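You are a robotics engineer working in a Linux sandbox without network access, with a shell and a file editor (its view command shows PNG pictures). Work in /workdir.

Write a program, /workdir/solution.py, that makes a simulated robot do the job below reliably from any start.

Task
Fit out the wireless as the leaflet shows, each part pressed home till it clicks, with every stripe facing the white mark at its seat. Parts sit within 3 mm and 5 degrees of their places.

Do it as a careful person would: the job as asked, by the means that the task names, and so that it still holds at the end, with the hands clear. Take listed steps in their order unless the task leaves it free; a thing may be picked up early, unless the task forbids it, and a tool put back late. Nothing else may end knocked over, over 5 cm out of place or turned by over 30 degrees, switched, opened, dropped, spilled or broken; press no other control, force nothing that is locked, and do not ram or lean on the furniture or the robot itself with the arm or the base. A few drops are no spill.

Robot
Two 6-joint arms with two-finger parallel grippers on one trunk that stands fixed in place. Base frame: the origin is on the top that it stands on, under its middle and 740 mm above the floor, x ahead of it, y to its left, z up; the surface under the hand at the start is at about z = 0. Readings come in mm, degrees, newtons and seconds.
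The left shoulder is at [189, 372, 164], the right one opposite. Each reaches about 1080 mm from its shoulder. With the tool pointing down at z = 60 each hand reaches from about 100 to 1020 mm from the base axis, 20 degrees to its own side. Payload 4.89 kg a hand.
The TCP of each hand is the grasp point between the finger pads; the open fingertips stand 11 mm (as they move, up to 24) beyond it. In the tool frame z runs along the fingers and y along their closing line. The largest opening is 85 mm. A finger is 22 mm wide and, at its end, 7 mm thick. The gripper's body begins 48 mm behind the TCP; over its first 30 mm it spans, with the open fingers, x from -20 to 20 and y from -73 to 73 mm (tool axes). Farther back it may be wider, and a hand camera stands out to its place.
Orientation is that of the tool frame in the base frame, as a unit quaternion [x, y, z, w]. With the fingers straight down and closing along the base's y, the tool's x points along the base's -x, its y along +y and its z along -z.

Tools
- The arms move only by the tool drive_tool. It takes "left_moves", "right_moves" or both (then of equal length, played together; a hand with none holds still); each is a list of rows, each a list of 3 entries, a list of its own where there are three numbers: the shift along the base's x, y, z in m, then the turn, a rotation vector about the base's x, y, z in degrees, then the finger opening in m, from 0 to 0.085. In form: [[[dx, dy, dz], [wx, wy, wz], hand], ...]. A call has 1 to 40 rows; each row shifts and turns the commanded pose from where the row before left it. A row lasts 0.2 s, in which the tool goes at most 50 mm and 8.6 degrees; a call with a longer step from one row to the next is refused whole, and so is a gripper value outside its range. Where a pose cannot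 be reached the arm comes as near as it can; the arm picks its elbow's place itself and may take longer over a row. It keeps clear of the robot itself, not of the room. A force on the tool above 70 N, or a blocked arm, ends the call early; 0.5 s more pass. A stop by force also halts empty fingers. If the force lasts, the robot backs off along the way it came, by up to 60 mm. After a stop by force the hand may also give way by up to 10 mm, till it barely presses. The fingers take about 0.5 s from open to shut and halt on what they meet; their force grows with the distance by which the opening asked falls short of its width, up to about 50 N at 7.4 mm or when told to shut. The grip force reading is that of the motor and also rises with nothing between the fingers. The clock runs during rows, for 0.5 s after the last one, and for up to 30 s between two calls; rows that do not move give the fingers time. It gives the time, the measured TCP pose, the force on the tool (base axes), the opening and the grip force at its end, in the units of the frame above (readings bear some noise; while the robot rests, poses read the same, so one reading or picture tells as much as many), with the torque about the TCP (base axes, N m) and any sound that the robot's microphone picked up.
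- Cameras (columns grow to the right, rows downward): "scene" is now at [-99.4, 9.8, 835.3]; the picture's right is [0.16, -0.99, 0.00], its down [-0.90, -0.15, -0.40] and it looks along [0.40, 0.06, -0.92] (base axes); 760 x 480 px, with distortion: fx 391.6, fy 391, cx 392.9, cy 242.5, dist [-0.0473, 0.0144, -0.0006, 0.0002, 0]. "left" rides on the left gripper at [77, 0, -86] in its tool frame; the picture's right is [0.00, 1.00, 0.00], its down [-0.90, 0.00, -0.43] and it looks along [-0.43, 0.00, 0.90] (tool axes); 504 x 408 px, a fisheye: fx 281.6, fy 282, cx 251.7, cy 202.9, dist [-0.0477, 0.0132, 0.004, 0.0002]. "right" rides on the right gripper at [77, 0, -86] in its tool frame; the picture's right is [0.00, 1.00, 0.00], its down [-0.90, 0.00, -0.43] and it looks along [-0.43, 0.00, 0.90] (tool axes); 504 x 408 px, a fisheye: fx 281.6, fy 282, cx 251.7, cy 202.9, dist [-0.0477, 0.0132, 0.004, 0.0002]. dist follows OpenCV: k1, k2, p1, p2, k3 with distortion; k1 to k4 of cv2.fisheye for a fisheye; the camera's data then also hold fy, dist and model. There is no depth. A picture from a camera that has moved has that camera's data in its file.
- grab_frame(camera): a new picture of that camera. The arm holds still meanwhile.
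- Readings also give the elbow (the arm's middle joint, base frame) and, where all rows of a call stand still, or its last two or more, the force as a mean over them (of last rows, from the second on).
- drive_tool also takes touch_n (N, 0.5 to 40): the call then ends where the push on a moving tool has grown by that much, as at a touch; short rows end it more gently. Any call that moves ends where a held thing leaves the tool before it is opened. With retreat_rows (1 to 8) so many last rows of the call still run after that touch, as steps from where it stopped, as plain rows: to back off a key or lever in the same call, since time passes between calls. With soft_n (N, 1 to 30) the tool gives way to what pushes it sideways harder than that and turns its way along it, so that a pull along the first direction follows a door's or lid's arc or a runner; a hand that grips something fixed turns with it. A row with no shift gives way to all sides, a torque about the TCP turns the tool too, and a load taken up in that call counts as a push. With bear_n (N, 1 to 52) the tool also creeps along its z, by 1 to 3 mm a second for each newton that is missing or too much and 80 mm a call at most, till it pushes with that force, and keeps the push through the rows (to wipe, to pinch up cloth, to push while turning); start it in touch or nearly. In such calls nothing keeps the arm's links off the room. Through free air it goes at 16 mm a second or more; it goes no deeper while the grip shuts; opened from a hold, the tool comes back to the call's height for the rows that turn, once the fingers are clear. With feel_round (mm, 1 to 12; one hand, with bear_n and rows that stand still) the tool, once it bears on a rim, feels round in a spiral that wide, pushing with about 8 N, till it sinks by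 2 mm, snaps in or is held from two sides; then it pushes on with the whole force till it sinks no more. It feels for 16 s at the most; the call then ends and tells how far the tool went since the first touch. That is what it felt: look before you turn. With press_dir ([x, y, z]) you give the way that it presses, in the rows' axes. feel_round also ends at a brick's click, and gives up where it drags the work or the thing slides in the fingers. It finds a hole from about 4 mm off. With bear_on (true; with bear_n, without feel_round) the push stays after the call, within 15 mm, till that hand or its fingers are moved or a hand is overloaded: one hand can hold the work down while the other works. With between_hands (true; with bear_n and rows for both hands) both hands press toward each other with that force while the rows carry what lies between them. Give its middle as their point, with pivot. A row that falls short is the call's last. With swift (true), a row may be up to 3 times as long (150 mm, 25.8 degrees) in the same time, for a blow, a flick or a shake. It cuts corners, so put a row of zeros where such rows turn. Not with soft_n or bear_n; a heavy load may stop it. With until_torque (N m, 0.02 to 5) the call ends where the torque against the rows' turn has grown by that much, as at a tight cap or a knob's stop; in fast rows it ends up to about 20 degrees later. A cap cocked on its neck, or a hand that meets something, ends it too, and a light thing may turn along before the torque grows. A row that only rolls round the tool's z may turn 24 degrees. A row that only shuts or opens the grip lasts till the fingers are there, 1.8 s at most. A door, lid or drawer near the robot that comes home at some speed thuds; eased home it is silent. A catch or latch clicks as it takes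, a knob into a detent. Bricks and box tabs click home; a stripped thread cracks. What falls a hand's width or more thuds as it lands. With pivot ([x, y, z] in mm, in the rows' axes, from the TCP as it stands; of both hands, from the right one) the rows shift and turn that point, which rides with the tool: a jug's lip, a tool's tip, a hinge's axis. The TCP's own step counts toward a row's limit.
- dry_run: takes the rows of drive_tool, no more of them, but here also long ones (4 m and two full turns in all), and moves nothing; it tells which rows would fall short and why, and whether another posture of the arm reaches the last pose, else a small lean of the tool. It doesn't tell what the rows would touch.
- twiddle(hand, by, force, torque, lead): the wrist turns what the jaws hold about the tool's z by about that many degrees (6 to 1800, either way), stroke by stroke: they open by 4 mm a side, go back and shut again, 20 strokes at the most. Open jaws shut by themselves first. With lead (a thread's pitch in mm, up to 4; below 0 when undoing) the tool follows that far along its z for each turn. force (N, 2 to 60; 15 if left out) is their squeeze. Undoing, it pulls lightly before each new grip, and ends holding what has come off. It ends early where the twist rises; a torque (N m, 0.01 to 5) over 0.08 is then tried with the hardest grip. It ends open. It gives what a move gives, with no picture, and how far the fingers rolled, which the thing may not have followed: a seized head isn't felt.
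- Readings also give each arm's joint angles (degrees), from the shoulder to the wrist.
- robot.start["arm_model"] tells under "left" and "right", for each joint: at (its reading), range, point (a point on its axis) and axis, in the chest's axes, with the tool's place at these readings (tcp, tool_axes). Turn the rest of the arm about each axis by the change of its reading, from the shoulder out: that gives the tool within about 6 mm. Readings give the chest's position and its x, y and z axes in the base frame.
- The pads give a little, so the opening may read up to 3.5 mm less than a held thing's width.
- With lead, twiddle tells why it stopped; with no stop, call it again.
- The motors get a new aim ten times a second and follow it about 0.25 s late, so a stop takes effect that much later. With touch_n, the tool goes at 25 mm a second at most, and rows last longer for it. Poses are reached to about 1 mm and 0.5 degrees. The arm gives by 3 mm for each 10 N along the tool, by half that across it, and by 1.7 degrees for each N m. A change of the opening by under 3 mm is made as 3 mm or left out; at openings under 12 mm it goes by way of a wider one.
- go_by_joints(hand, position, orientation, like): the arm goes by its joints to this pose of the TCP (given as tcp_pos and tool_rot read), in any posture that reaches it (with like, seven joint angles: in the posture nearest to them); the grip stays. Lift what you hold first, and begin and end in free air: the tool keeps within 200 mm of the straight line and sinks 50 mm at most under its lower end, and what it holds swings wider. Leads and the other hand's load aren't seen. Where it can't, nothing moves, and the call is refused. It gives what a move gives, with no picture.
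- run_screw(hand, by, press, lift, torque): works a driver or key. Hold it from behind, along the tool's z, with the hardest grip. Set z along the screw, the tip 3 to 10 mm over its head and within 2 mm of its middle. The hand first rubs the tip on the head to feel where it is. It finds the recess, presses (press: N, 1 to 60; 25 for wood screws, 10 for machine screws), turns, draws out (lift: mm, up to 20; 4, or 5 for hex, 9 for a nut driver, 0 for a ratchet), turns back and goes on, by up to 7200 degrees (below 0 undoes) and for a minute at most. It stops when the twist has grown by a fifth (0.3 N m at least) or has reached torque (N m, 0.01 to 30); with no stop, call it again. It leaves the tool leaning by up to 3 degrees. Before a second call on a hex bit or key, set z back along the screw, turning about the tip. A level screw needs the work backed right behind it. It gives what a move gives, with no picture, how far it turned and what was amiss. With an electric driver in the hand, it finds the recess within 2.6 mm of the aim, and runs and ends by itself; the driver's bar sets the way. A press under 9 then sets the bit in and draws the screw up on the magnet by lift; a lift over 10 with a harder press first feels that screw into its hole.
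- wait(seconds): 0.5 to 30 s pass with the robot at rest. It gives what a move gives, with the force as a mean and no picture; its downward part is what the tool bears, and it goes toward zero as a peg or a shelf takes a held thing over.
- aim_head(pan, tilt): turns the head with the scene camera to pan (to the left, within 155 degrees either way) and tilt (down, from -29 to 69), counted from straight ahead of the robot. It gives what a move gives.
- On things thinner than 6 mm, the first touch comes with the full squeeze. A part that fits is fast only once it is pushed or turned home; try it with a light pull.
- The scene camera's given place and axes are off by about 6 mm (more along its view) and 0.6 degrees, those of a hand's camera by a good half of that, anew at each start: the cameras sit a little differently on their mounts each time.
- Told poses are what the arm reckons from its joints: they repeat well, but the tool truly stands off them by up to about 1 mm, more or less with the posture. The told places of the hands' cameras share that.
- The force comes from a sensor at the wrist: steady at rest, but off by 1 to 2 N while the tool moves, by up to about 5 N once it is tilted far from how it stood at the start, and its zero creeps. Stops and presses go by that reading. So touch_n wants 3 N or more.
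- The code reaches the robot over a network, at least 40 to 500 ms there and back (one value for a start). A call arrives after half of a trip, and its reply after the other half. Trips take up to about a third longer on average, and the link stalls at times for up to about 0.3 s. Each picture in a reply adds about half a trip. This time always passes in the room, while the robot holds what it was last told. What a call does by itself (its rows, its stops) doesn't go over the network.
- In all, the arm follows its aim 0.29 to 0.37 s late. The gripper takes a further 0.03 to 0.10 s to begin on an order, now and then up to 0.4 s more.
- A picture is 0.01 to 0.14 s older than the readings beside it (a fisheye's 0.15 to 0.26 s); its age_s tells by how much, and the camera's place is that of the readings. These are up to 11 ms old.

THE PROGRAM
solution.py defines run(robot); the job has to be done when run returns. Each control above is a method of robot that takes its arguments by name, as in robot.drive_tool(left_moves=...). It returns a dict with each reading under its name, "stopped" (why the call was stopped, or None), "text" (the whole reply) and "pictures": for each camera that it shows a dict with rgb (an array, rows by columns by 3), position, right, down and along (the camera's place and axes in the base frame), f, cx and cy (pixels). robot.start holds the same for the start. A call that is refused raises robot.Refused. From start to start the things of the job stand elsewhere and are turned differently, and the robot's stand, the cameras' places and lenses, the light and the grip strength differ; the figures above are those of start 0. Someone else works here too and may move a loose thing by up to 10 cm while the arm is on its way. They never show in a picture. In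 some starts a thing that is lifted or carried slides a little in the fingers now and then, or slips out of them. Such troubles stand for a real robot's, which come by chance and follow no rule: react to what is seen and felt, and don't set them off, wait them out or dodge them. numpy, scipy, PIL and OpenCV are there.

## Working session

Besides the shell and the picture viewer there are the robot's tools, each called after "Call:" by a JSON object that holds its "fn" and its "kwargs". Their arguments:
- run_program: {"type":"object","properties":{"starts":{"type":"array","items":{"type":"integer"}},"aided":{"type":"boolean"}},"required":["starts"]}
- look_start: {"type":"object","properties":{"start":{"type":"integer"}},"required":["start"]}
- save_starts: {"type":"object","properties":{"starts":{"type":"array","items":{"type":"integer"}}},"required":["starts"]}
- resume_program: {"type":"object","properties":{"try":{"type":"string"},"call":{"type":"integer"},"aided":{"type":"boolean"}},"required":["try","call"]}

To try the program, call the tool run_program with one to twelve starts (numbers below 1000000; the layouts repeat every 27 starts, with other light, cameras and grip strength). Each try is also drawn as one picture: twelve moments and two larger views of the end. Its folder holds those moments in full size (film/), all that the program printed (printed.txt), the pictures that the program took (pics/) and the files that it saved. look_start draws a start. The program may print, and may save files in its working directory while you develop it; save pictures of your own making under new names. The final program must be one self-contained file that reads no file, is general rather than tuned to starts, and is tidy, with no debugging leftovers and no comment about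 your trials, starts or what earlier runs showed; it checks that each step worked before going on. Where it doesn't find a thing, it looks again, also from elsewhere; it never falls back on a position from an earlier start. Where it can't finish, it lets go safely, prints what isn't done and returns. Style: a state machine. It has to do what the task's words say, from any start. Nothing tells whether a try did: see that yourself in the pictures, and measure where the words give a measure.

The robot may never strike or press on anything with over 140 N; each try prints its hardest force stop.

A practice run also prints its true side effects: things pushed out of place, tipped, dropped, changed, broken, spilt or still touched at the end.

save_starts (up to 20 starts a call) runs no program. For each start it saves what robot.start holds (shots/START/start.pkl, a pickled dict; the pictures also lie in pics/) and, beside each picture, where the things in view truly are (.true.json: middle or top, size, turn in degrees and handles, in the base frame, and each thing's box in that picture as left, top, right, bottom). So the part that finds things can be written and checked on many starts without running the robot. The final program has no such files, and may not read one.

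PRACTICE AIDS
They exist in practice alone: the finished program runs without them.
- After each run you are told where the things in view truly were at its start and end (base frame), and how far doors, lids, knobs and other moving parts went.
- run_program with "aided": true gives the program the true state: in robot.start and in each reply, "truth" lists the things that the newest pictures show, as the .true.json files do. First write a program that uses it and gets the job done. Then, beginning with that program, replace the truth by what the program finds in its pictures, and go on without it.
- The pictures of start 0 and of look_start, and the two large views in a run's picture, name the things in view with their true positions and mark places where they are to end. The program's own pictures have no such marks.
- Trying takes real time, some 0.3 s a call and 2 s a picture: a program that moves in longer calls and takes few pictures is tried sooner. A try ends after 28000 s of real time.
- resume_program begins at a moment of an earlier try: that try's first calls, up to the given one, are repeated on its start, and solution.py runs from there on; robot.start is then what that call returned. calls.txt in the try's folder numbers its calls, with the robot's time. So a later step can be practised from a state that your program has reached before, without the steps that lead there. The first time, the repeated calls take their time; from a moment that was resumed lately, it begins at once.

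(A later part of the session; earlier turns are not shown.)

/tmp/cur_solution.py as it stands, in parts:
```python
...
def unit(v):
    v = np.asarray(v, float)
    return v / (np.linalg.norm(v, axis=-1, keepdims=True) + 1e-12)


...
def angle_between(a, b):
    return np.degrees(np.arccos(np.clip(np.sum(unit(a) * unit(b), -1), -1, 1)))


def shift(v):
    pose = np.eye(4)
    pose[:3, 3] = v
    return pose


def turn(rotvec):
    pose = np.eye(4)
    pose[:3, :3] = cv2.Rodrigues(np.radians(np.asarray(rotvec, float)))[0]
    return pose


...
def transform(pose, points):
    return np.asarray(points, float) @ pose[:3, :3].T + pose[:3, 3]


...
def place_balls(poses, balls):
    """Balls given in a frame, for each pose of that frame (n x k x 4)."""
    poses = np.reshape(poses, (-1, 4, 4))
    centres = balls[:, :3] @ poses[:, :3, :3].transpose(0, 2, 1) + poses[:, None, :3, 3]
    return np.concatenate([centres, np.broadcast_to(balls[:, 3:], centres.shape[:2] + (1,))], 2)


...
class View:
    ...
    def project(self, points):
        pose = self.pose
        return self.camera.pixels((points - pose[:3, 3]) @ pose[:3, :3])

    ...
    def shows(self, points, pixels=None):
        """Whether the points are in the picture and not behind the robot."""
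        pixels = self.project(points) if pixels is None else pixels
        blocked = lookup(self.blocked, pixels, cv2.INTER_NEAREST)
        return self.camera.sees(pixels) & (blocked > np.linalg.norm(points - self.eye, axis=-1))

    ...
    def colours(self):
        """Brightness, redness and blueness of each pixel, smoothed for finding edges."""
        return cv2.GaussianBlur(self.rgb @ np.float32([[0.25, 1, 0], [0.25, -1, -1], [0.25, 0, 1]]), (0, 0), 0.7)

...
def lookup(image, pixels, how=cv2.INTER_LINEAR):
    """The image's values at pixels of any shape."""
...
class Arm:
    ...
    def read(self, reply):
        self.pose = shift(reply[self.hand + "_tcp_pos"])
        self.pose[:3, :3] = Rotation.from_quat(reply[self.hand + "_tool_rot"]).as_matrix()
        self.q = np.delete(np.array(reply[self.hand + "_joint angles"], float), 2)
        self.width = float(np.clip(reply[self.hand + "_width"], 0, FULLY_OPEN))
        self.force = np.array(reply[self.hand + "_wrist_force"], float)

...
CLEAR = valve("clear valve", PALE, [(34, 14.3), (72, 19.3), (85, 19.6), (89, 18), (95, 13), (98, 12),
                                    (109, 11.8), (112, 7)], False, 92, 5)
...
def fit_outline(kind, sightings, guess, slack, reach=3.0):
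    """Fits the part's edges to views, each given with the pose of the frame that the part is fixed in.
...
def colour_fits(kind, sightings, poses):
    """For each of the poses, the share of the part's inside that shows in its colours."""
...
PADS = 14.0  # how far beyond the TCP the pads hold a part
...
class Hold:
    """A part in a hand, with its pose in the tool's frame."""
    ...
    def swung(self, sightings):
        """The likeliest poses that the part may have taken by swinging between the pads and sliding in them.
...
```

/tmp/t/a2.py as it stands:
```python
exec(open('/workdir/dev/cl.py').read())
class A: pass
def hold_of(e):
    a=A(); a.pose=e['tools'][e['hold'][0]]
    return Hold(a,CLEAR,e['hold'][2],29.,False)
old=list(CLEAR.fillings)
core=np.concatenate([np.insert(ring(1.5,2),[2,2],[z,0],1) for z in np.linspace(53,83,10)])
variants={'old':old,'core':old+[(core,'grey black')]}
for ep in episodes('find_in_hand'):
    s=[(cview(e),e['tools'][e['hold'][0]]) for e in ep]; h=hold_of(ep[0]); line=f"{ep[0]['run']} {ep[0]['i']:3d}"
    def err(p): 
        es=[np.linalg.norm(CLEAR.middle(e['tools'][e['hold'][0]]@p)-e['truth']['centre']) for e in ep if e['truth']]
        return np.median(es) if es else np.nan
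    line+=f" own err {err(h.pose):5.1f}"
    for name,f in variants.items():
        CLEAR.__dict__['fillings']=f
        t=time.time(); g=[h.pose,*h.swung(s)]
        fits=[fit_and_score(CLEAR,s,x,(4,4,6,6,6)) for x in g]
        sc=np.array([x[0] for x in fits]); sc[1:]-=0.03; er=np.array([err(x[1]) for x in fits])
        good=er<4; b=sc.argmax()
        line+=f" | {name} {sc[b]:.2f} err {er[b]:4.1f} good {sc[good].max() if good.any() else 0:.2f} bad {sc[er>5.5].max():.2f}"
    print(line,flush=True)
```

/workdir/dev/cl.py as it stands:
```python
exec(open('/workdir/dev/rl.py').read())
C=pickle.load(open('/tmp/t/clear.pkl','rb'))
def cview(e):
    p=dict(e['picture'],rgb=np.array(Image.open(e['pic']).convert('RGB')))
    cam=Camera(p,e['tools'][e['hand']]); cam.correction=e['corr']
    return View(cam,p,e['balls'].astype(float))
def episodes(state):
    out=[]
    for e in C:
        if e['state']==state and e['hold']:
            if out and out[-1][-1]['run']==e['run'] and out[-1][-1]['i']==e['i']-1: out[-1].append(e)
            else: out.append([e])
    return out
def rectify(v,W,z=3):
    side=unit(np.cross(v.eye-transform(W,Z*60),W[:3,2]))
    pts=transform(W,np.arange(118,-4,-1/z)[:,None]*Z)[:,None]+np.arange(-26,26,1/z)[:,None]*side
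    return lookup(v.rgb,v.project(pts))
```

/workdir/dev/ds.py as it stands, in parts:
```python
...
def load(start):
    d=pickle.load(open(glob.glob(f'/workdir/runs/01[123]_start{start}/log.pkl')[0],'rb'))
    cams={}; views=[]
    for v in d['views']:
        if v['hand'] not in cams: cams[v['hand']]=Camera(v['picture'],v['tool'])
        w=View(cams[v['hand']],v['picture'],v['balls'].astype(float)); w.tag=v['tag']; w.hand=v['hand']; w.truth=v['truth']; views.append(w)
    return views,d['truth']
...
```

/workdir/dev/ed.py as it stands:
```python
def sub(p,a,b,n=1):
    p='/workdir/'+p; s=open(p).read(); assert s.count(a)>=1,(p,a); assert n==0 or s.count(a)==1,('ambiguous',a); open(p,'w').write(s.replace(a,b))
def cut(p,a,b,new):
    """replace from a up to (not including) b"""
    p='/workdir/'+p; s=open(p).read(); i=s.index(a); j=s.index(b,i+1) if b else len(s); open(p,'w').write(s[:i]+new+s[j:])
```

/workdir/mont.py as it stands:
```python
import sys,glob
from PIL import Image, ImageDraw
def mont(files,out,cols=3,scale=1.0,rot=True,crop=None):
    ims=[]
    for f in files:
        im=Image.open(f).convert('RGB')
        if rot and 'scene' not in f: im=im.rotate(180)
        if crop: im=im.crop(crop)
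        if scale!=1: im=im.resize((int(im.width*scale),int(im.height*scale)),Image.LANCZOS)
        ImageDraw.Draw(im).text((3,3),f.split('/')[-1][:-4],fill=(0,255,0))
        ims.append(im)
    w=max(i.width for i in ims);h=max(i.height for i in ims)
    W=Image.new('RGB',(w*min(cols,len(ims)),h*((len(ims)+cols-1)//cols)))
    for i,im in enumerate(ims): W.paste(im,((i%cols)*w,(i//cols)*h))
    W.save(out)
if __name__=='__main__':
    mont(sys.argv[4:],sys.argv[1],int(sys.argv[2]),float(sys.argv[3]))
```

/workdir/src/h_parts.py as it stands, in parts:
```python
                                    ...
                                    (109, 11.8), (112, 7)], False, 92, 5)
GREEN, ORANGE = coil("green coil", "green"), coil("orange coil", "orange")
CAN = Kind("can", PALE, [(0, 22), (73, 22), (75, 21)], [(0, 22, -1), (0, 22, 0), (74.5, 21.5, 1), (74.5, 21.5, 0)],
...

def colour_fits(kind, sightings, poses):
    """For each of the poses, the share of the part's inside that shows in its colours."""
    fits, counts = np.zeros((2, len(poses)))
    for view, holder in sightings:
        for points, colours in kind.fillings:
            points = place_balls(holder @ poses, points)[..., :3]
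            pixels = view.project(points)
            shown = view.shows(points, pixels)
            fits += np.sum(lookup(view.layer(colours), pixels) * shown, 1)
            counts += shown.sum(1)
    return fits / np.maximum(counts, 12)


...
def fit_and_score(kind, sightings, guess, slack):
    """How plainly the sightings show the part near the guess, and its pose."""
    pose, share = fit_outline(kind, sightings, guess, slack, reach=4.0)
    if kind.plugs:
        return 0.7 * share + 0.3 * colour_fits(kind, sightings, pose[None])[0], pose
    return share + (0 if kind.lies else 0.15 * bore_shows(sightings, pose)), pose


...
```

```bash
cd /workdir && cat > /tmp/t/a3.py <<'E'
import sys; part=int(sys.argv[1])
exec(open('/workdir/dev/cl.py').read())
class A: pass
def anode_feats(s,pose):
    out=[]
    for view,holder in s:
        place=holder@pose
        middle=transform(place,np.arange(54,83,4.0)[:,None]*Z)
        side=unit(np.cross(view.eye-middle[4],place[:3,2]))
        pts=middle[:,None]+np.array([-12,-10,-2,0,2,10,12])[:,None]*side
        px=view.project(pts); shown=view.shows(pts,px)
        out.append(dict(grey=lookup(view.grey,px),tones=lookup(view.tones,px),shown=shown,ang=angle_between(view.eye-middle[4],place[:3,2])))
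    return out
R=[]
jobs=[('find',ep) for ep in episodes('find_in_hand')]+[('pass',ep) for ep in episodes('pass_to_top') if len(ep)==2]+[('grasp',ep) for ep in episodes('grasp')]+[('measure',[e]) for ep in episodes('measure') for e in ep[1:2]]
for tag,ep in jobs[part::2]:
    if not all(e['truth'] for e in ep[:1]): continue
    s=[(cview(e),e['tools'][e['hold'][0]]) for e in ep]; own=ep[0]['hold'][2]
    def err(p):
        es=[]
        for e in ep:
            if e['truth']:
                W=e['tools'][e['hold'][0]]@p
                es.append((np.linalg.norm(CLEAR.middle(W)-e['truth']['centre']),abs(angle_between(W[:3,2],Z)-e['truth']['tilt'])))
        return np.median(es,0)
    slack={'find':(4,4,6,6,6),'pass':(3,3,4,4,4),'grasp':(1,1,4,3,3),'measure':(3,3,3,3,3)}[tag]
    h=Hold(A(),CLEAR,own,29.,False)
    g=[own]+([*h.swung(s)] if tag=='find' else [shift(Z*PADS)@turn(Y*a)@shift(-Z*PADS)@own for a in (-60,-35,-18,18,35,60)]+[own@shift(Z*d) for d in (-14,14)])
    fits=[]
    for x in g:
        pose,share=fit_outline(CLEAR,s,x,slack,reach=4.0)
        fits.append(dict(share=share,base=colour_fits(CLEAR,s,pose[None])[0],anode=anode_feats(s,pose),err=err(pose),pose=pose))
    R.append(dict(tag=tag,run=ep[0]['run'],i=ep[0]['i'],fits=fits,own_err=err(own)))
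pickle.dump(R,open(f'/tmp/t/feat{part}.pkl','wb'))
E
(OMP_NUM_THREADS=1 python3 /tmp/t/a3.py 0 & OMP_NUM_THREADS=1 python3 /tmp/t/a3.py 1; wait); ls -la /tmp/t/feat*
```

```text
-rw-r--r-- 1 agent agent 3903697 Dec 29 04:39 /tmp/t/feat0.pkl
-rw-r--r-- 1 agent agent 3886115 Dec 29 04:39 /tmp/t/feat1.pkl
```

```bash
cd /workdir && cat > /tmp/t/a4.py <<'E'
import pickle,numpy as np
np.set_printoptions(suppress=True,linewidth=200,precision=2)
R=pickle.load(open('/tmp/t/feat0.pkl','rb'))+pickle.load(open('/tmp/t/feat1.pkl','rb'))
def an(f,mode,k):
    hit=cnt=0
    for a in f['anode']:
        ok=a['shown'].all(1)&(20<a['ang']<160)
        g=a['grey'] if mode!='tone' else a['tones'][...,0]
        core=g[:,2:5].min(1) if mode!='mean' else g[:,2:5].mean(1)
        d=np.minimum(g[:,:2].mean(1),g[:,5:].mean(1))-core
        if mode=='mx': d=np.minimum(g[:,:2].max(1),g[:,5:].max(1))-np.median(g[:,2:5],1)
        hit+=(np.clip(d/k,0,1)*ok).sum(); cnt+=ok.sum()
    return hit/max(cnt,6)
def report(name,score):
    print('==',name)
    for tag in ('find','pass','grasp','measure'):
        G=[];B=[];wrong=[]
        for r in R:
            if r['tag']!=tag or r['own_err'][0]>100: continue
            sc=np.array([score(f) for f in r['fits']]); er=np.array([f['err'] for f in r['fits']])
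            good=(er[:,0]<4.5)&(er[:,1]<5); bad=(er[:,0]>8)|(er[:,1]>12)
            if tag=='find':
                s2=sc-0.03; s2[0]=sc[0]
                if not good[s2.argmax()]: wrong.append((r['run'][4:],r['i'],er[s2.argmax()].round()))
                if good.any(): G.append(sc[good].max()); B.append(sc[bad].max())
            elif good[0] and bad.any(): G.append(sc[0]); B.append(sc[bad].max())
        G,B=np.array(G),np.array(B)
        print(f'{tag:8s} n={len(G)} good pct',np.percentile(G,[0,5,20,50]),'bad',np.percentile(B,[50,80,95,100]),'margin',np.percentile(G-B,[0,5,20,50]),'G<.53 %.2f G<.42 %.2f B>.53 %.2f B>.42 %.2f'%((G<.53).mean(),(G<.42).mean(),(B>.53).mean(),(B>.42).mean()),wrong)
if __name__=='__main__':
    report('old',lambda f:.7*f['share']+.3*f['base'])
    for mode,k in (('min',.15),('mean',.1),('mx',.15),('tone',.2)):
        report(f'anode only {mode} {k}',lambda f:an(f,mode,k))
    report('mix',lambda f:.55*f['share']+.2*f['base']+.25*an(f,'mean',.1))
    report('mix',lambda f:.6*f['share']+.2*f['base']+.3*an(f,'min',.15))
E
python3 /tmp/t/a4.py
```

```text
== old
find     n=27 good pct [0.43 0.5  0.55 0.61] bad [0.53 0.58 0.6  0.61] margin [-0.1  -0.03  0.01  0.06] G<.53 0.15 G<.42 0.00 B>.53 0.52 B>.42 1.00 [('start148', 66, array([13., 12.])), ('start148', 76, array([13., 12.])), ('start148', 86, array([11., 10.])), ('start148', 96, array([11., 10.])), ('start63', 71, array([5., 2.])), ('start148', 71, array([13., 12.])), ('start148', 81, array([12., 10.])), ('start148', 91, array([11.,  9.]))]
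pass     n=122 good pct [0.47 0.49 0.55 0.59] bad [0.53 0.57 0.61 0.66] margin [-0.09 -0.03  0.02  0.06] G<.53 0.16 G<.42 0.00 B>.53 0.51 B>.42 0.99 []
grasp    n=115 good pct [0.51 0.57 0.61 0.67] bad [0.65 0.71 0.75 0.94] margin [-0.28 -0.14 -0.05  0.02] G<.53 0.02 G<.42 0.00 B>.53 0.94 B>.42 0.99 []
measure  n=107 good pct [0.6  0.69 0.75 0.81] bad [0.49 0.57 0.66 0.71] margin [0.07 0.15 0.22 0.3 ] G<.53 0.00 G<.42 0.00 B>.53 0.36 B>.42 0.78 []
== anode only min 0.15
find     n=27 good pct [0.62 0.64 0.69 0.81] bad [0.5  0.66 0.8  0.87] margin [-0.13  0.07  0.13  0.3 ] G<.53 0.00 G<.42 0.00 B>.53 0.41 B>.42 0.67 [('start126', 67, array([7., 7.])), ('start148', 86, array([9., 6.])), ('start63', 71, array([27., 40.])), ('start120', 68, array([3., 7.])), ('start148', 81, array([5., 1.]))]
pass     n=122 good pct [0.48 0.65 0.75 0.85] bad [0.83 0.93 1.   1.  ] margin [-0.38 -0.23 -0.09  0.  ] G<.53 0.01 G<.42 0.00 B>.53 1.00 B>.42 1.00 []
grasp    n=115 good pct [0.13 0.28 0.69 1.  ] bad [0.88 1.   1.   1.  ] margin [-0.57 -0.38 -0.11  0.  ] G<.53 0.11 G<.42 0.09 B>.53 0.98 B>.42 1.00 []
measure  n=107 good pct [0.   0.36 0.62 0.79] bad [0.78 0.95 1.   1.  ] margin [-0.49 -0.33 -0.16 -0.02] G<.53 0.16 G<.42 0.07 B>.53 0.89 B>.42 0.96 []
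== anode only mean 0.1
find     n=27 good pct [0.47 0.47 0.47 0.7 ] bad [0.39 0.55 0.75 0.77] margin [0.06 0.07 0.11 0.25] G<.53 0.26 G<.42 0.00 B>.53 0.26 B>.42 0.33 [('start126', 67, array([7., 7.])), ('start148', 86, array([9., 6.])), ('start61', 85, array([6., 6.])), ('start63', 71, array([5., 2.])), ('start148', 81, array([5., 1.]))]
pass     n=122 good pct [0.28 0.54 0.68 0.82] bad [0.75 0.88 1.   1.  ] margin [-0.38 -0.24 -0.06  0.05] G<.53 0.05 G<.42 0.03 B>.53 0.94 B>.42 0.99 []
grasp    n=115 good pct [0.05 0.18 0.64 1.  ] bad [0.88 1.   1.   1.  ] margin [-0.66 -0.46 -0.16  0.  ] G<.53 0.17 G<.42 0.15 B>.53 0.92 B>.42 0.98 []
measure  n=107 good pct [0.   0.34 0.5  0.67] bad [0.68 0.83 0.99 1.  ] margin [-0.49 -0.27 -0.14  0.  ] G<.53 0.26 G<.42 0.09 B>.53 0.80 B>.42 0.88 []
== anode only mx 0.15
find     n=27 good pct [0.47 0.47 0.48 0.73] bad [0.45 0.63 0.78 0.84] margin [-0.14  0.01  0.1   0.26] G<.53 0.26 G<.42 0.00 B>.53 0.37 B>.42 0.52 [('start126', 67, array([7., 7.])), ('start148', 66, array([5., 2.])), ('start148', 76, array([9., 1.])), ('start148', 86, array([9., 6.])), ('start63', 71, array([5., 2.])), ('start120', 68, array([3., 7.])), ('start148', 81, array([5., 1.]))]
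pass     n=122 good pct [0.28 0.53 0.67 0.79] bad [0.75 0.88 1.   1.  ] margin [-0.36 -0.25 -0.11  0.03] G<.53 0.05 G<.42 0.02 B>.53 0.95 B>.42 1.00 []
grasp    n=115 good pct [0.09 0.22 0.66 1.  ] bad [0.88 1.   1.   1.  ] margin [-0.6  -0.44 -0.17  0.  ] G<.53 0.17 G<.42 0.13 B>.53 0.94 B>.42 1.00 []
measure  n=107 good pct [0.   0.32 0.53 0.71] bad [0.71 0.85 1.   1.  ] margin [-0.65 -0.35 -0.12  0.  ] G<.53 0.20 G<.42 0.08 B>.53 0.82 B>.42 0.93 []
== anode only tone 0.2
find     n=27 good pct [0.52 0.57 0.69 0.79] bad [0.48 0.58 0.8  0.86] margin [-0.13 -0.03  0.1   0.31] G<.53 0.04 G<.42 0.00 B>.53 0.41 B>.42 0.59 [('start52', 76, array([21., 17.])), ('start126', 67, array([7., 7.])), ('start148', 86, array([9., 6.])), ('start63', 71, array([27., 40.])), ('start120', 68, array([3., 7.])), ('start148', 81, array([5., 1.]))]
pass     n=122 good pct [0.44 0.62 0.75 0.83] bad [0.83 0.93 1.   1.  ] margin [-0.42 -0.29 -0.1  -0.  ] G<.53 0.02 G<.42 0.00 B>.53 1.00 B>.42 1.00 []
grasp    n=115 good pct [0.14 0.25 0.74 1.  ] bad [0.88 1.   1.   1.  ] margin [-0.57 -0.44 -0.13  0.  ] G<.53 0.17 G<.42 0.10 B>.53 0.98 B>.42 1.00 []
measure  n=107 good pct [0.   0.35 0.53 0.75] bad [0.74 0.93 1.   1.  ] margin [-0.4  -0.3  -0.14 -0.01] G<.53 0.21 G<.42 0.09 B>.53 0.87 B>.42 0.94 []
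== mix
find     n=27 good pct [0.44 0.49 0.55 0.65] bad [0.44 0.5  0.54 0.55] margin [0.02 0.06 0.11 0.2 ] G<.53 0.19 G<.42 0.00 B>.53 0.07 B>.42 0.63 [('start148', 86, array([9., 6.])), ('start63', 71, array([5., 2.])), ('start148', 81, array([12., 10.]))]
pass     n=122 good pct [0.47 0.52 0.59 0.64] bad [0.55 0.6  0.65 0.75] margin [-0.17 -0.01  0.04  0.1 ] G<.53 0.07 G<.42 0.00 B>.53 0.57 B>.42 0.99 []
grasp    n=115 good pct [0.46 0.54 0.64 0.73] bad [0.64 0.69 0.73 0.77] margin [-0.18 -0.03  0.02  0.07] G<.53 0.04 G<.42 0.00 B>.53 0.95 B>.42 1.00 []
measure  n=107 good pct [0.61 0.66 0.72 0.77] bad [0.51 0.61 0.68 0.76] margin [0.07 0.11 0.17 0.25] G<.53 0.00 G<.42 0.00 B>.53 0.42 B>.42 0.86 []
== mix
find     n=27 good pct [0.59 0.63 0.68 0.73] bad [0.5  0.58 0.6  0.6 ] margin [0.04 0.09 0.17 0.25] G<.53 0.00 G<.42 0.00 B>.53 0.33 B>.42 0.93 [('start148', 86, array([9., 6.])), ('start63', 71, array([5., 2.])), ('start148', 81, array([5., 1.]))]
pass     n=122 good pct [0.57 0.61 0.67 0.73] bad [0.63 0.69 0.74 0.84] margin [-0.18 -0.02  0.04  0.1 ] G<.53 0.00 G<.42 0.00 B>.53 0.97 B>.42 1.00 []
grasp    n=115 good pct [0.51 0.63 0.73 0.8 ] bad [0.71 0.77 0.81 0.85] margin [-0.25 -0.04  0.02  0.08] G<.53 0.01 G<.42 0.00 B>.53 0.99 B>.42 1.00 []
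measure  n=107 good pct [0.67 0.72 0.81 0.87] bad [0.6  0.69 0.75 0.84] margin [0.06 0.12 0.18 0.25] G<.53 0.00 G<.42 0.00 B>.53 0.79 B>.42 0.94 []
```

```bash
cd /workdir && cat > /tmp/t/e1.py <<'E'
exec(open('/workdir/dev/ed.py').read())
sub('src/h_parts.py','''def colour_fits(kind, sightings, poses):
    """For each of the poses, the share of the part's inside that shows in its colours."""
''','''def anode_fits(sightings, poses):
    """For each of the clear valve's poses, the share of its anode that shows darker than the glass to both sides."""
    fits, counts = np.zeros((2, len(poses)))
    for view, holder in sightings:
        places = holder @ poses
        middles = place_balls(places, ANODE)[..., :3]
        sides = np.cross(unit(view.eye - middles.mean(1)), places[:, :3, 2])
        points = middles[:, :, None] + unit(sides)[:, None, None] * np.array([-12, -10, -2, 0, 2, 10, 12])[:, None]
        pixels = view.project(points)
        shown = view.shows(points, pixels).all(2) & (np.linalg.norm(sides, axis=1, keepdims=True) > 0.34)
        left, middle, right = np.split(lookup(view.grey, pixels), [2, 5], 2)
        fits += np.sum(np.clip((np.minimum(left.mean(2), right.mean(2)) - middle.min(2)) / 0.15, 0, 1) * shown, 1)
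        counts += shown.sum(1)
    return fits / np.maximum(counts, 6)


def colour_fits(kind, sightings, poses):
    """For each of the poses, the share of the part's inside that shows as it should."""
''')
sub('src/h_parts.py','''    return fits / np.maximum(counts, 12)
''','''    fits /= np.maximum(counts, 12)
    return 0.45 * fits + 0.55 * anode_fits(sightings, poses) if kind is CLEAR else fits
''')
sub('src/h_parts.py','''        return 0.7 * share + 0.3 * colour_fits(kind, sightings, pose[None])[0], pose
''','''        by_edges = 0.55 if kind is CLEAR else 0.7
        return by_edges * share + (1 - by_edges) * colour_fits(kind, sightings, pose[None])[0], pose
''')
sub('src/h_parts.py','''GREEN, ORANGE = coil''','''ANODE = np.outer(np.arange(54, 83, 4), [0, 0, 1, 0])  # points along the grey plate within the clear valve
GREEN, ORANGE = coil''')
E
python3 /tmp/t/e1.py; grep -n "def place_balls" -A8 src/*.py; grep -n "def unit" -A4 src/*.py
sed -i "s/^variants=.*/variants={'new':old}/" /tmp/t/a2.py; python3 /tmp/t/a2.py; cat dev/refall.py dev/findset.py
```

```text
src/c_arm.py:110:def place_balls(poses, balls):
src/c_arm.py-111-    """Balls given in a frame, for each pose of that frame (n x k x 4)."""
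src/c_arm.py-112-    poses = np.reshape(poses, (-1, 4, 4))
src/c_arm.py-113-    centres = balls[:, :3] @ poses[:, :3, :3].transpose(0, 2, 1) + poses[:, None, :3, 3]
src/c_arm.py-114-    return np.concatenate([centres, np.broadcast_to(balls[:, 3:], centres.shape[:2] + (1,))], 2)
src/c_arm.py-115-
src/c_arm.py-116-
src/c_arm.py-117-def bounds(balls):
src/c_arm.py-118-    return (balls[..., :3] - balls[..., 3:]).min(-2), (balls[..., :3] + balls[..., 3:]).max(-2)
src/a_base.py:28:def unit(v):
src/a_base.py-29-    v = np.asarray(v, float)
src/a_base.py-30-    return v / (np.linalg.norm(v, axis=-1, keepdims=True) + 1e-12)
src/a_base.py-31-
src/a_base.py-32-
023_start48  66 own err   1.6 | new 0.62 err  1.0 good 0.62 bad 0.36
023_start49  66 own err   2.8 | new 0.70 err  0.8 good 0.70 bad 0.47
023_start51  70 own err   1.8 | new 0.64 err  1.9 good 0.64 bad 0.38
023_start52  67 own err   2.7 | new 0.66 err  2.2 good 0.66 bad 0.55
023_start52  76 own err   5.8 | new 0.66 err  3.5 good 0.66 bad 0.51
026_start61  85 own err   2.9 | new 0.78 err  1.8 good 0.78 bad 0.62
026_start62  66 own err   1.6 | new 0.67 err  2.0 good 0.67 bad 0.53
026_start63  71 own err   2.0 | new 0.60 err  4.9 good 0.58 bad 0.51
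026_start64  66 own err   1.4 | new 0.73 err  1.6 good 0.73 bad 0.69
026_start66  73 own err   2.2 | new 0.64 err  1.6 good 0.64 bad 0.46
027_start69  65 own err   1.7 | new 0.86 err  0.6 good 0.86 bad 0.77
029_start89  65 own err   1.4 | new 0.70 err  1.7 good 0.70 bad 0.61
032_start107  76 own err   1.6 | new 0.81 err  1.5 good 0.81 bad 0.46
033_start117  67 own err   1.0 | new 0.72 err  0.8 good 0.72 bad 0.54
033_start118  65 own err   2.2 | new 0.66 err  0.8 good 0.66 bad 0.57
033_start120  68 own err   1.2 | new 0.61 err  0.5 good 0.61 bad 0.57
034_start123  82 own err 573.5 | new 0.57 err 576.3 good 0.00 bad 0.57
035_start118  77 own err   1.6 | new 0.65 err  1.0 good 0.65 bad 0.59
035_start126  67 own err   2.0 | new 0.73 err  1.8 good 0.73 bad 0.65
035_start129  65 own err   1.0 | new 0.70 err  0.8 good 0.70 bad 0.65
036_start134  76 own err   3.0 | new 0.72 err  3.6 good 0.72 bad 0.64
036_start138  65 own err   5.6 | new 0.67 err  2.1 good 0.67 bad 0.47
039_start148  66 own err   1.4 | new 0.54 err  2.8 good 0.54 bad 0.42
039_start148  71 own err  12.4 | new 0.58 err  2.3 good 0.58 bad 0.40
039_start148  76 own err  11.7 | new 0.58 err  2.3 good 0.58 bad 0.46
039_start148  81 own err  12.1 | new 0.57 err  2.5 good 0.57 bad 0.38
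039_start148  86 own err   9.7 | new 0.51 err  8.6 good 0.00 bad 0.51
039_start148  91 own err   9.0 | new 0.55 err  1.9 good 0.55 bad 0.38
039_start148  96 own err   9.0 | new 0.54 err  1.8 good 0.54 bad 0.51
039_start148 101 own err   8.4 | new 0.59 err  1.7 good 0.59 bad 0.39
"""refall.py RUN.. : the rough stage of find_fallen again, on the searches after drops"""
_r=__import__('sys').argv[1:]
exec(open('/workdir/dev/snap.py').read())
import os
for d in sorted(sum([glob.glob(f'/workdir/runs/{a}*') for a in _r],[])):
  L,pics=rlog(d)
  for s in pickle.load(open(d+'/snaps.pkl','rb')):
    if 'FORCED' not in s['why'] and 'slipped' not in s['why']: continue
    b=bench_of(s); part=b.parts[s['part']]; k=part.kind; n=s['n']
    if os.environ.get('K') and k.name not in os.environ['K']: continue
    idx=list(itertools.takewhile(lambda i:L[i]['state']=='search',range(n,n+7))); vs=[rview(L,pics,i) for i in idx]
    at=k.middle(L[n-1]['tools'][s['hold'][0]]@s['hold'][1]) if 0 else k.middle(s['arms'][HANDS.index(s['hold'][0])][0]@s['hold'][1])
    b.find_parts_near(vs[0],at,230); things=b.things(but=[part])+TRUNK; solids=b.walls()[:1]+things; t0=time.process_time()
    sp=([] if part.pose is None else [part.middle])+list(itertools.islice(colour_spots(k,vs[:4],area_round(at,230),things+b.beyond),7))
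    fits=sorted([fit_fallen(k,vs[:4],x,solids) for x in sp],key=lambda f:-f[0]); out=[]
    ts=[t for i in idx for t in L[i]['truth'] if t['name']==tname(k)]
    for sc,p in fits[:3]:
        t=min(ts,key=lambda t:np.linalg.norm(t['centre']-k.middle(p))); e=np.linalg.norm(t['centre']-k.middle(p))
        out.append(f"{sc:.2f} e{e:.0f}"+(f" tilt {angle_between(p[:3,2],Z):.0f}/{t['tilt']}" if e<15 else ''))
    sc,p=fit_fallen(k,vs,k.middle(fits[0][1]),solids)
    print(d[-7:],n,k.name[:6],out,'close',round(sc,2),round(angle_between(p[:3,2],Z)),f'{time.process_time()-t0:.0f}s',flush=True)
"""findset.py : all find_in_hand triples; library use: cases()"""
exec(open('/workdir/dev/rl.py').read())
class A: pass
def cases(pats=('02[3-9]','03')):
  for d in sorted(sum([glob.glob(f'/workdir/runs/{a}*') for a in pats],[])):
    try: L,pics=rlog(d)
    except Exception: continue
    i=0
    while i+2<len(L):
        if not all(L[j]['state']=='find_in_hand' for j in range(i,i+3)): i+=1; continue
        idx=range(i,i+3); e=L[i]; i+=3; hand=e['hold'][0]; k=KN[e['step']]
        a=A(); a.pose=e['tools'][hand]; h=Hold(a,k,e['hold'][2],30,False)
        S=[(rview(L,pics,j),L[j]['tools'][hand]) for j in idx]
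        T=[(tool,truth_of(L[j],k,tool[:3,3])) for j,(v,tool) in zip(idx,S)]; T=[(a,t) for a,t in T if t]
        def err(p): return np.mean([np.linalg.norm(k.middle(a@p)-t['centre'])+.5*abs(angle_between((a@p)[:3,2],Z)-t['tilt']) for a,t in T]) if T else -1
        yield d[14:],idx[0],h,S,err
if __name__=='__main__':
  for name,i,h,S,err in cases():
    k=h.kind; g=h.swung(S); sc,p=best_fit(k,S,[h.pose,*g],(4,4,6,6,6)); s0,p0=fit_and_score(k,S,h.pose,(4,4,6,6,6))
    print(name,i,k.name[:6],f'best {sc:.2f} err {err(p):.1f} swing {angle_between(p[:3,2],h.pose[:3,2]):.0f} | own {s0:.2f} err {err(p0):.1f}','<<<<' if err(p)>6 else '',flush=True)
```

```bash
cd /workdir && cat runs/038_start150/printed.txt; tail -42 runs/038_start150/calls.txt | head -3; P=runs/038_start150/pics; ls $P/*.png | tail -130 | xargs -n1 basename | tr '\n' ' '
```

```text
come_over_seat: a part slipped out of the right hand
approach: no grip on the dial
approach: no grip on the dial
approach: no grip on the dial
approach: no grip on the dial
approach: no grip on the dial
search: the dial was not found
approach: no grip on the dial
approach: no grip on the dial
approach: no grip on the dial
approach: no grip on the dial
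Not done: dial at its shaft
790 2084.0 s drive_tool
791 2084.3 s grab_frame
792 2086.5 s drive_tool
530_left.png 539_right.png 541_right.png 543_right.png 546_left.png 550_left.png 561_left.png 565_right.png 571_right.png 577_right.png 579_right.png 581_right.png 583_right.png 585_right.png 588_left.png 591_right.png 593_left.png 594_right.png 597_left.png 599_right.png 601_left.png 603_right.png 605_left.png 608_left.png 611_left.png 613_left.png 615_left.png 617_right.png 620_right.png 622_right.png 624_right.png 626_right.png 629_right.png 631_right.png 633_right.png 635_right.png 638_right.png 641_left.png 644_right.png 646_left.png 647_right.png 649_left.png 651_right.png 654_left.png 656_right.png 658_left.png 660_left.png 662_right.png 664_left.png 666_right.png 670_right.png 672_right.png 674_right.png 677_right.png 679_right.png 681_right.png 683_right.png 686_right.png 688_right.png 690_right.png 692_left.png 693_right.png 695_right.png 697_left.png 699_right.png 701_left.png 703_right.png 706_left.png 708_right.png 710_right.png 712_left.png 714_right.png 716_right.png 719_right.png 721_right.png 723_right.png 726_right.png 728_right.png 730_right.png 732_right.png 734_right.png 737_left.png 740_right.png 742_left.png 743_right.png 745_left.png 747_right.png 750_left.png 752_right.png 754_left.png 756_left.png 759_left.png 762_left.png 765_right.png 767_right.png 769_right.png 771_right.png 773_right.png 776_right.png 779_right.png 781_right.png 783_right.png 785_right.png 788_left.png 791_right.png 793_left.png 794_right.png 796_left.png 798_right.png 800_left.png 802_left.png 804_right.png 807_right.png 809_left.png 812_right.png 814_left.png 816_right.png 819_right.png 821_right.png 823_right.png 827_left.png 833_left.png 835_left.png 838_left.png 859_left.png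 863_right.png 869_right.png 872_right.png 875_right.png 896_right.png 
```

```bash
cd /workdir && cat src/k_lookout.py; cat dev/coils.py
```

```text
# ---------------------------------------------------------------- looking round

SURVEY_HEIGHT = 370.0
FROM_ABOVE = np.concatenate([[-Z], leaning(15, range(0, 360, 60)), leaning(30, range(30, 360, 60))])
FROM_ABOVE_COSTS = 30 * angle_between(FROM_ABOVE, -Z)


class Lookout:
    """Takes the hand cameras where they are needed, and keeps what is known of the bench up to date."""

    def __init__(self, body, bench):
        self.body, self.bench, self.prints = body, bench, []

    def view_of(self, target, distances, sights=FROM_ABOVE, costs=FROM_ABOVE_COSTS, arms=None):
        goals = self.body.viewpoints(arms or self.body.arms, target, distances, sights, costs)
        return self.body.look(self.body.travel_to_any(goals, rest=3))

    def views_round(self, target, distance):
        """Views of a point from three sides, as far as they can be had."""
        views, asides = [], np.array([0, -25, 25, -50, 50])
        for side in (60, 180, 300):
            sights = np.concatenate([leaning(lean, side + asides) for lean in (34, 20)])
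            with contextlib.suppress(NoWay):
                views.append(self.view_of(target, [distance], sights, np.add.outer([0, 700], 12 * abs(asides)).ravel()))
        return views

    def tour(self):
        """Views that between them show the whole bench, each taken where it adds most to those before."""
        body, solids = self.body, self.bench.solids()
        cells = grid(np.arange(0, 661, 30), np.arange(-780, 781, 30), 20).reshape(-1, 3)
        need = np.where(np.abs(cells[:, 1]) < 660, 2.0, 0.7)

        def worth(eye):
            return np.clip((55 - angle_between(eye - cells, Z)) / 20, 0, 1)

        views, options = [body.look(arm) for arm in body.arms], []
        for arm, view in zip(body.arms, views):
            need -= np.minimum(need, view.shows(cells) * worth(view.eye))
            dx, dy, dyaw = body.rng.uniform(-1, 1, 3) * [20, 40, 20]
            poses = np.array([frame([x + dx, arm.side * y + dy, SURVEY_HEIGHT], -Z, heading(yaw + dyaw))
                              for x in (160, 250, 340, 430) for y in range(-40, 700, 90) for yaw in range(0, 360, 45)])
            q = arm.reach(poses)
            fingers = View(arm.camera, view.picture, place_balls(arm.pose, hand_balls(arm.width))[0]).blocked < 160
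            for i in in_order(arm.travel_cost(q), lambda batch: arm.fits(q[batch], solids, TRANSIT_GAP)):
                eye = poses[i] @ arm.camera.mount
                links = np.concatenate([link_balls(arm.hand, q[i])[0], COLUMN_BALLS])
                shown = arm.camera.would_show(eye, cells, links, fingers)
                options.append((arm, poses[i], q[i], shown * worth(eye[:3, 3])))
        for _ in range(11):
            gains = [np.minimum(shown, need).sum() / (1 + arm.travel_cost(q) / 2500) for arm, _, q, shown in options]
            if max(gains, default=0) < 15:
                break
            arm, pose, _, _ = options.pop(int(np.argmax(gains)))
            try:
                body.travel(arm, pose)
            except NoWay:
                continue
            views.append(body.look(arm))
            need -= np.minimum(need, views[-1].shows(cells) * worth(views[-1].eye))
        return views

    def calibrate(self):
        """Has each camera look at the sockets, turned three ways, and corrects its seat. Returns the views."""
        body, bench, views = self.body, self.bench, []
        for arm in body.arms:
            goals = first(60, body.viewpoints([arm], bench.case[:3, 3] + 60 * Z, [250], FROM_ABOVE, FROM_ABOVE_COSTS))
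            for roll in (0, -120, 120):
                goals.sort(key=lambda goal: abs(arm.reach(goal[1])[0, 5] - roll)
                           + 2 * angle_between(goal[1][:3, :3] @ arm.camera.line_of_sight, -Z))
                views.append(body.look(body.travel_to_any(goals, rest=3)))
        case = fit_case(views, bench.case, [socket_landmark(*socket) for socket in SOCKETS], [], 26, calibrate=True)
        if case is None:
            raise Trouble("the sockets were not made out")
        bench.case, self.prints = case, learn_prints(views, case, case_solids(case)[1:])
        return views

    def landmarks(self):
        """What can be seen of the case's marks, and what may stand in front of them."""
        bench = self.bench
        seated = [part for part in bench.parts if part.seat is not None]
        free = [socket for socket in SOCKETS if not any(np.allclose(part.seat[:2, 3], socket) for part in seated)]
        solids = [solid for part in seated for solid in part.kind.solids(bench.case @ part.seat)]
        solids += [box(bench.case, [x, y, PLATE + 6], [28, 28, 12]) for x, y in SOCKETS]
        return self.prints + [socket_landmark(*socket) for socket in free], solids

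    def case_stayed(self, view, held=()):
        """Whether the view shows the case about where it was, or shows too little to tell; its pose is refined."""
        marks, solids = self.landmarks()
        solids += list(held)
        if sum(mark.in_sight(view, self.bench.case, solids) for mark in marks) < 3:
            return True
        case = fit_case([view], self.bench.case, marks, solids, 6)
        if case is not None:
            self.bench.case = case
        return case is not None

    def find_case_again(self):
        """Finds the case anew, from above, after it was moved."""
        bench = self.bench
        x, y, yaw = *bench.case[:2, 3], bearing(bench.case[:3, 0])
        arms = [arm for arm in self.body.arms if not len(arm.load)]
        for offset in ([0, 0, 0], [-60, 70, 0], [-60, -70, 0]):
            view = self.view_of(np.array([x, y, PLATE]) + offset, [350], arms=arms)
            chart = Map([view], PLATE, (x - 340, x + 340, y - 340, y + 340), 5)
            place = chart.best(CASE_PATTERN, 15, yaw + np.arange(-64, 65, 8))[1]
            before, bench.case = bench.case, upright([place[0], place[1], 0], place[2])
            case = fit_case([view], bench.case, *self.landmarks(), 26)
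            bench.case = before if case is None else case
            if case is not None:
                return
        raise Trouble("the case was not found again")

    def find_fallen(self, part, views, area, blank):
        """Has a close look at the likeliest spots for a part that may rest in any way, and sets its pose."""
        bench, kind = self.bench, part.kind
        things = bench.things(but=[part]) + TRUNK
        fit = partial(fit_fallen, kind, solids=bench.walls()[:1] + things)

        def look_closely(spot, best):
            score, pose = fit(self.views_round(spot, 220) + views, spot)
            print('fallen', np.round(spot), '->', np.round(kind.middle(pose)), round(score, 2), round(kind.askew(pose)))  # DEV
            if score > best:
                part.pose, part.mouth_known = pose, False
                part.pose = pose if part.astray else kind.resting(*kind.place_of(pose))
            return max(score, best)

        best = PLAINLY if part.pose is None else look_closely(part.middle, PLAINLY)
        spots = [] if best > SURELY else first(7, colour_spots(kind, views, area, things + bench.beyond + blank))
        for rough, guess in sorted((fit(views, spot) for spot in spots), key=lambda each: -each[0])[:3]:
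            if rough > best - 0.08 and (best == PLAINLY or part.distance(kind.middle(guess)) > 10):
                best = look_closely(kind.middle(guess), best)

    def find_mouth(self, can):
        """Looks at a can's ends, if that can be done, and turns its pose so that the open one is its foot."""
        darkness, things = [], self.bench.things(but=[can])
        ends = sorted((can.pose, CAN.end_for_end(can.pose)), key=lambda end: np.linalg.norm(end[:2, 3] - [300, 0]))
        for end in ends:
            side = bearing(-end[:3, 2]) + np.array([0, -25, 25])
            sights = np.concatenate([leaning(lean, side) for lean in (40, 30, 22)])
            disc = transform(end, np.insert(ring(14, 6), 2, 0, 1))
            hidden = [any(thing.hides(end[:3, 3] - 250 * sight, disc).any() for thing in things) for sight in sights]
            costs = np.where(hidden, np.inf, np.repeat([0, 300, 900], 3))
            try:
                view = self.view_of(end[:3, 3], [200, 250], sights, costs)
            except NoWay:
                continue
            before = can.middle
            if can not in self.bench.find_parts_near(view, before) or can.distance(before) > 25:
                return
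            end = can.pose if can.pose[:3, 2] @ end[:3, 2] > 0 else CAN.end_for_end(can.pose)
            darkness.append((mouth_darkness(view, end), end))
            if not 0.2 < darkness[-1][0] < 0.9:
                break
        if darkness:
            dark, end = max(darkness, key=lambda each: each[0])
            can.pose, can.mouth_known = end if dark > 0.3 or len(darkness) > 1 else CAN.end_for_end(end), True
"""coils.py RUN "{start:(x,y,yaw)}" : the coils before their cans went on, from the program's pictures and the true case pose"""
_a=__import__('sys').argv[1:]
exec(open('/workdir/dev/rl.py').read())
import json
cols=[]
for st,(x,y,yaw) in eval(_a[1]).items():
    d=glob.glob(f'/workdir/runs/{_a[0]}_start{st}')[0]; case=upright([x,y,0],yaw); tiles=[]
    for step in STEPS[5:7]:
        k=step.kind; P=case@step.seat; best=None
        for j in sorted(glob.glob(d+'/pics/*t.json')):
            p=json.load(open(j)); eye=np.array(p['position']); e=transform(inverse(P),eye)
            ray=picture_pose(p)[:3,:3]@Camera.CLEAR_SIGHT; miss=min(np.linalg.norm(eye+ray*r-transform(P,Z*35)) for r in (190,230))
            if miss>12 or best: continue
            p['rgb']=np.array(Image.open(j[:-4]+'png').convert('RGB')); v=View(Camera(p,WORLD),p,np.zeros((0,4)))
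            f=best_fit(k,[(v,WORLD)],[P@shift([a,0,b]) for a in (0,-4,4) for b in (0,-4,4)],(3,3,3,.5,.5))[1]; best=(miss,v,f,j)
        if best is None: print(st,k.name,'no picture'); tiles.append(np.zeros((300,200,3),np.uint8)); continue
        s,v,f,j=best; print(st,k.name,j[-14:],'off',(inverse(P)@f)[:3,3].round(1),'stripe',round(stripe_off(k,v,f),1))
        c=v.project(transform(P,Z*25)[None])[0]; up=v.project(transform(P,Z*60)[None])[0]-c
        M=cv2.getRotationMatrix2D(tuple(map(float,c)),float(np.degrees(np.arctan2(up[0],-up[1]))),2.6); M[:,2]+=np.array([100,150])-c
        t=cv2.warpAffine(v.rgb,M,(200,300),flags=cv2.INTER_CUBIC); cv2.putText(t,str(st),(4,16),0,.55,(255,255,0),1); tiles.append(t)
    cols.append(np.vstack(tiles))
Image.fromarray(np.hstack(cols)).save('/workdir/v/a.png')
```

```bash
cd /workdir && P=runs/038_start150/pics; python3 mont.py v/a.png 3 1.1 $P/571_right.png $P/577_right.png $P/579_right.png $P/581_right.png $P/583_right.png $P/585_right.png
```

```text
(no output)
```

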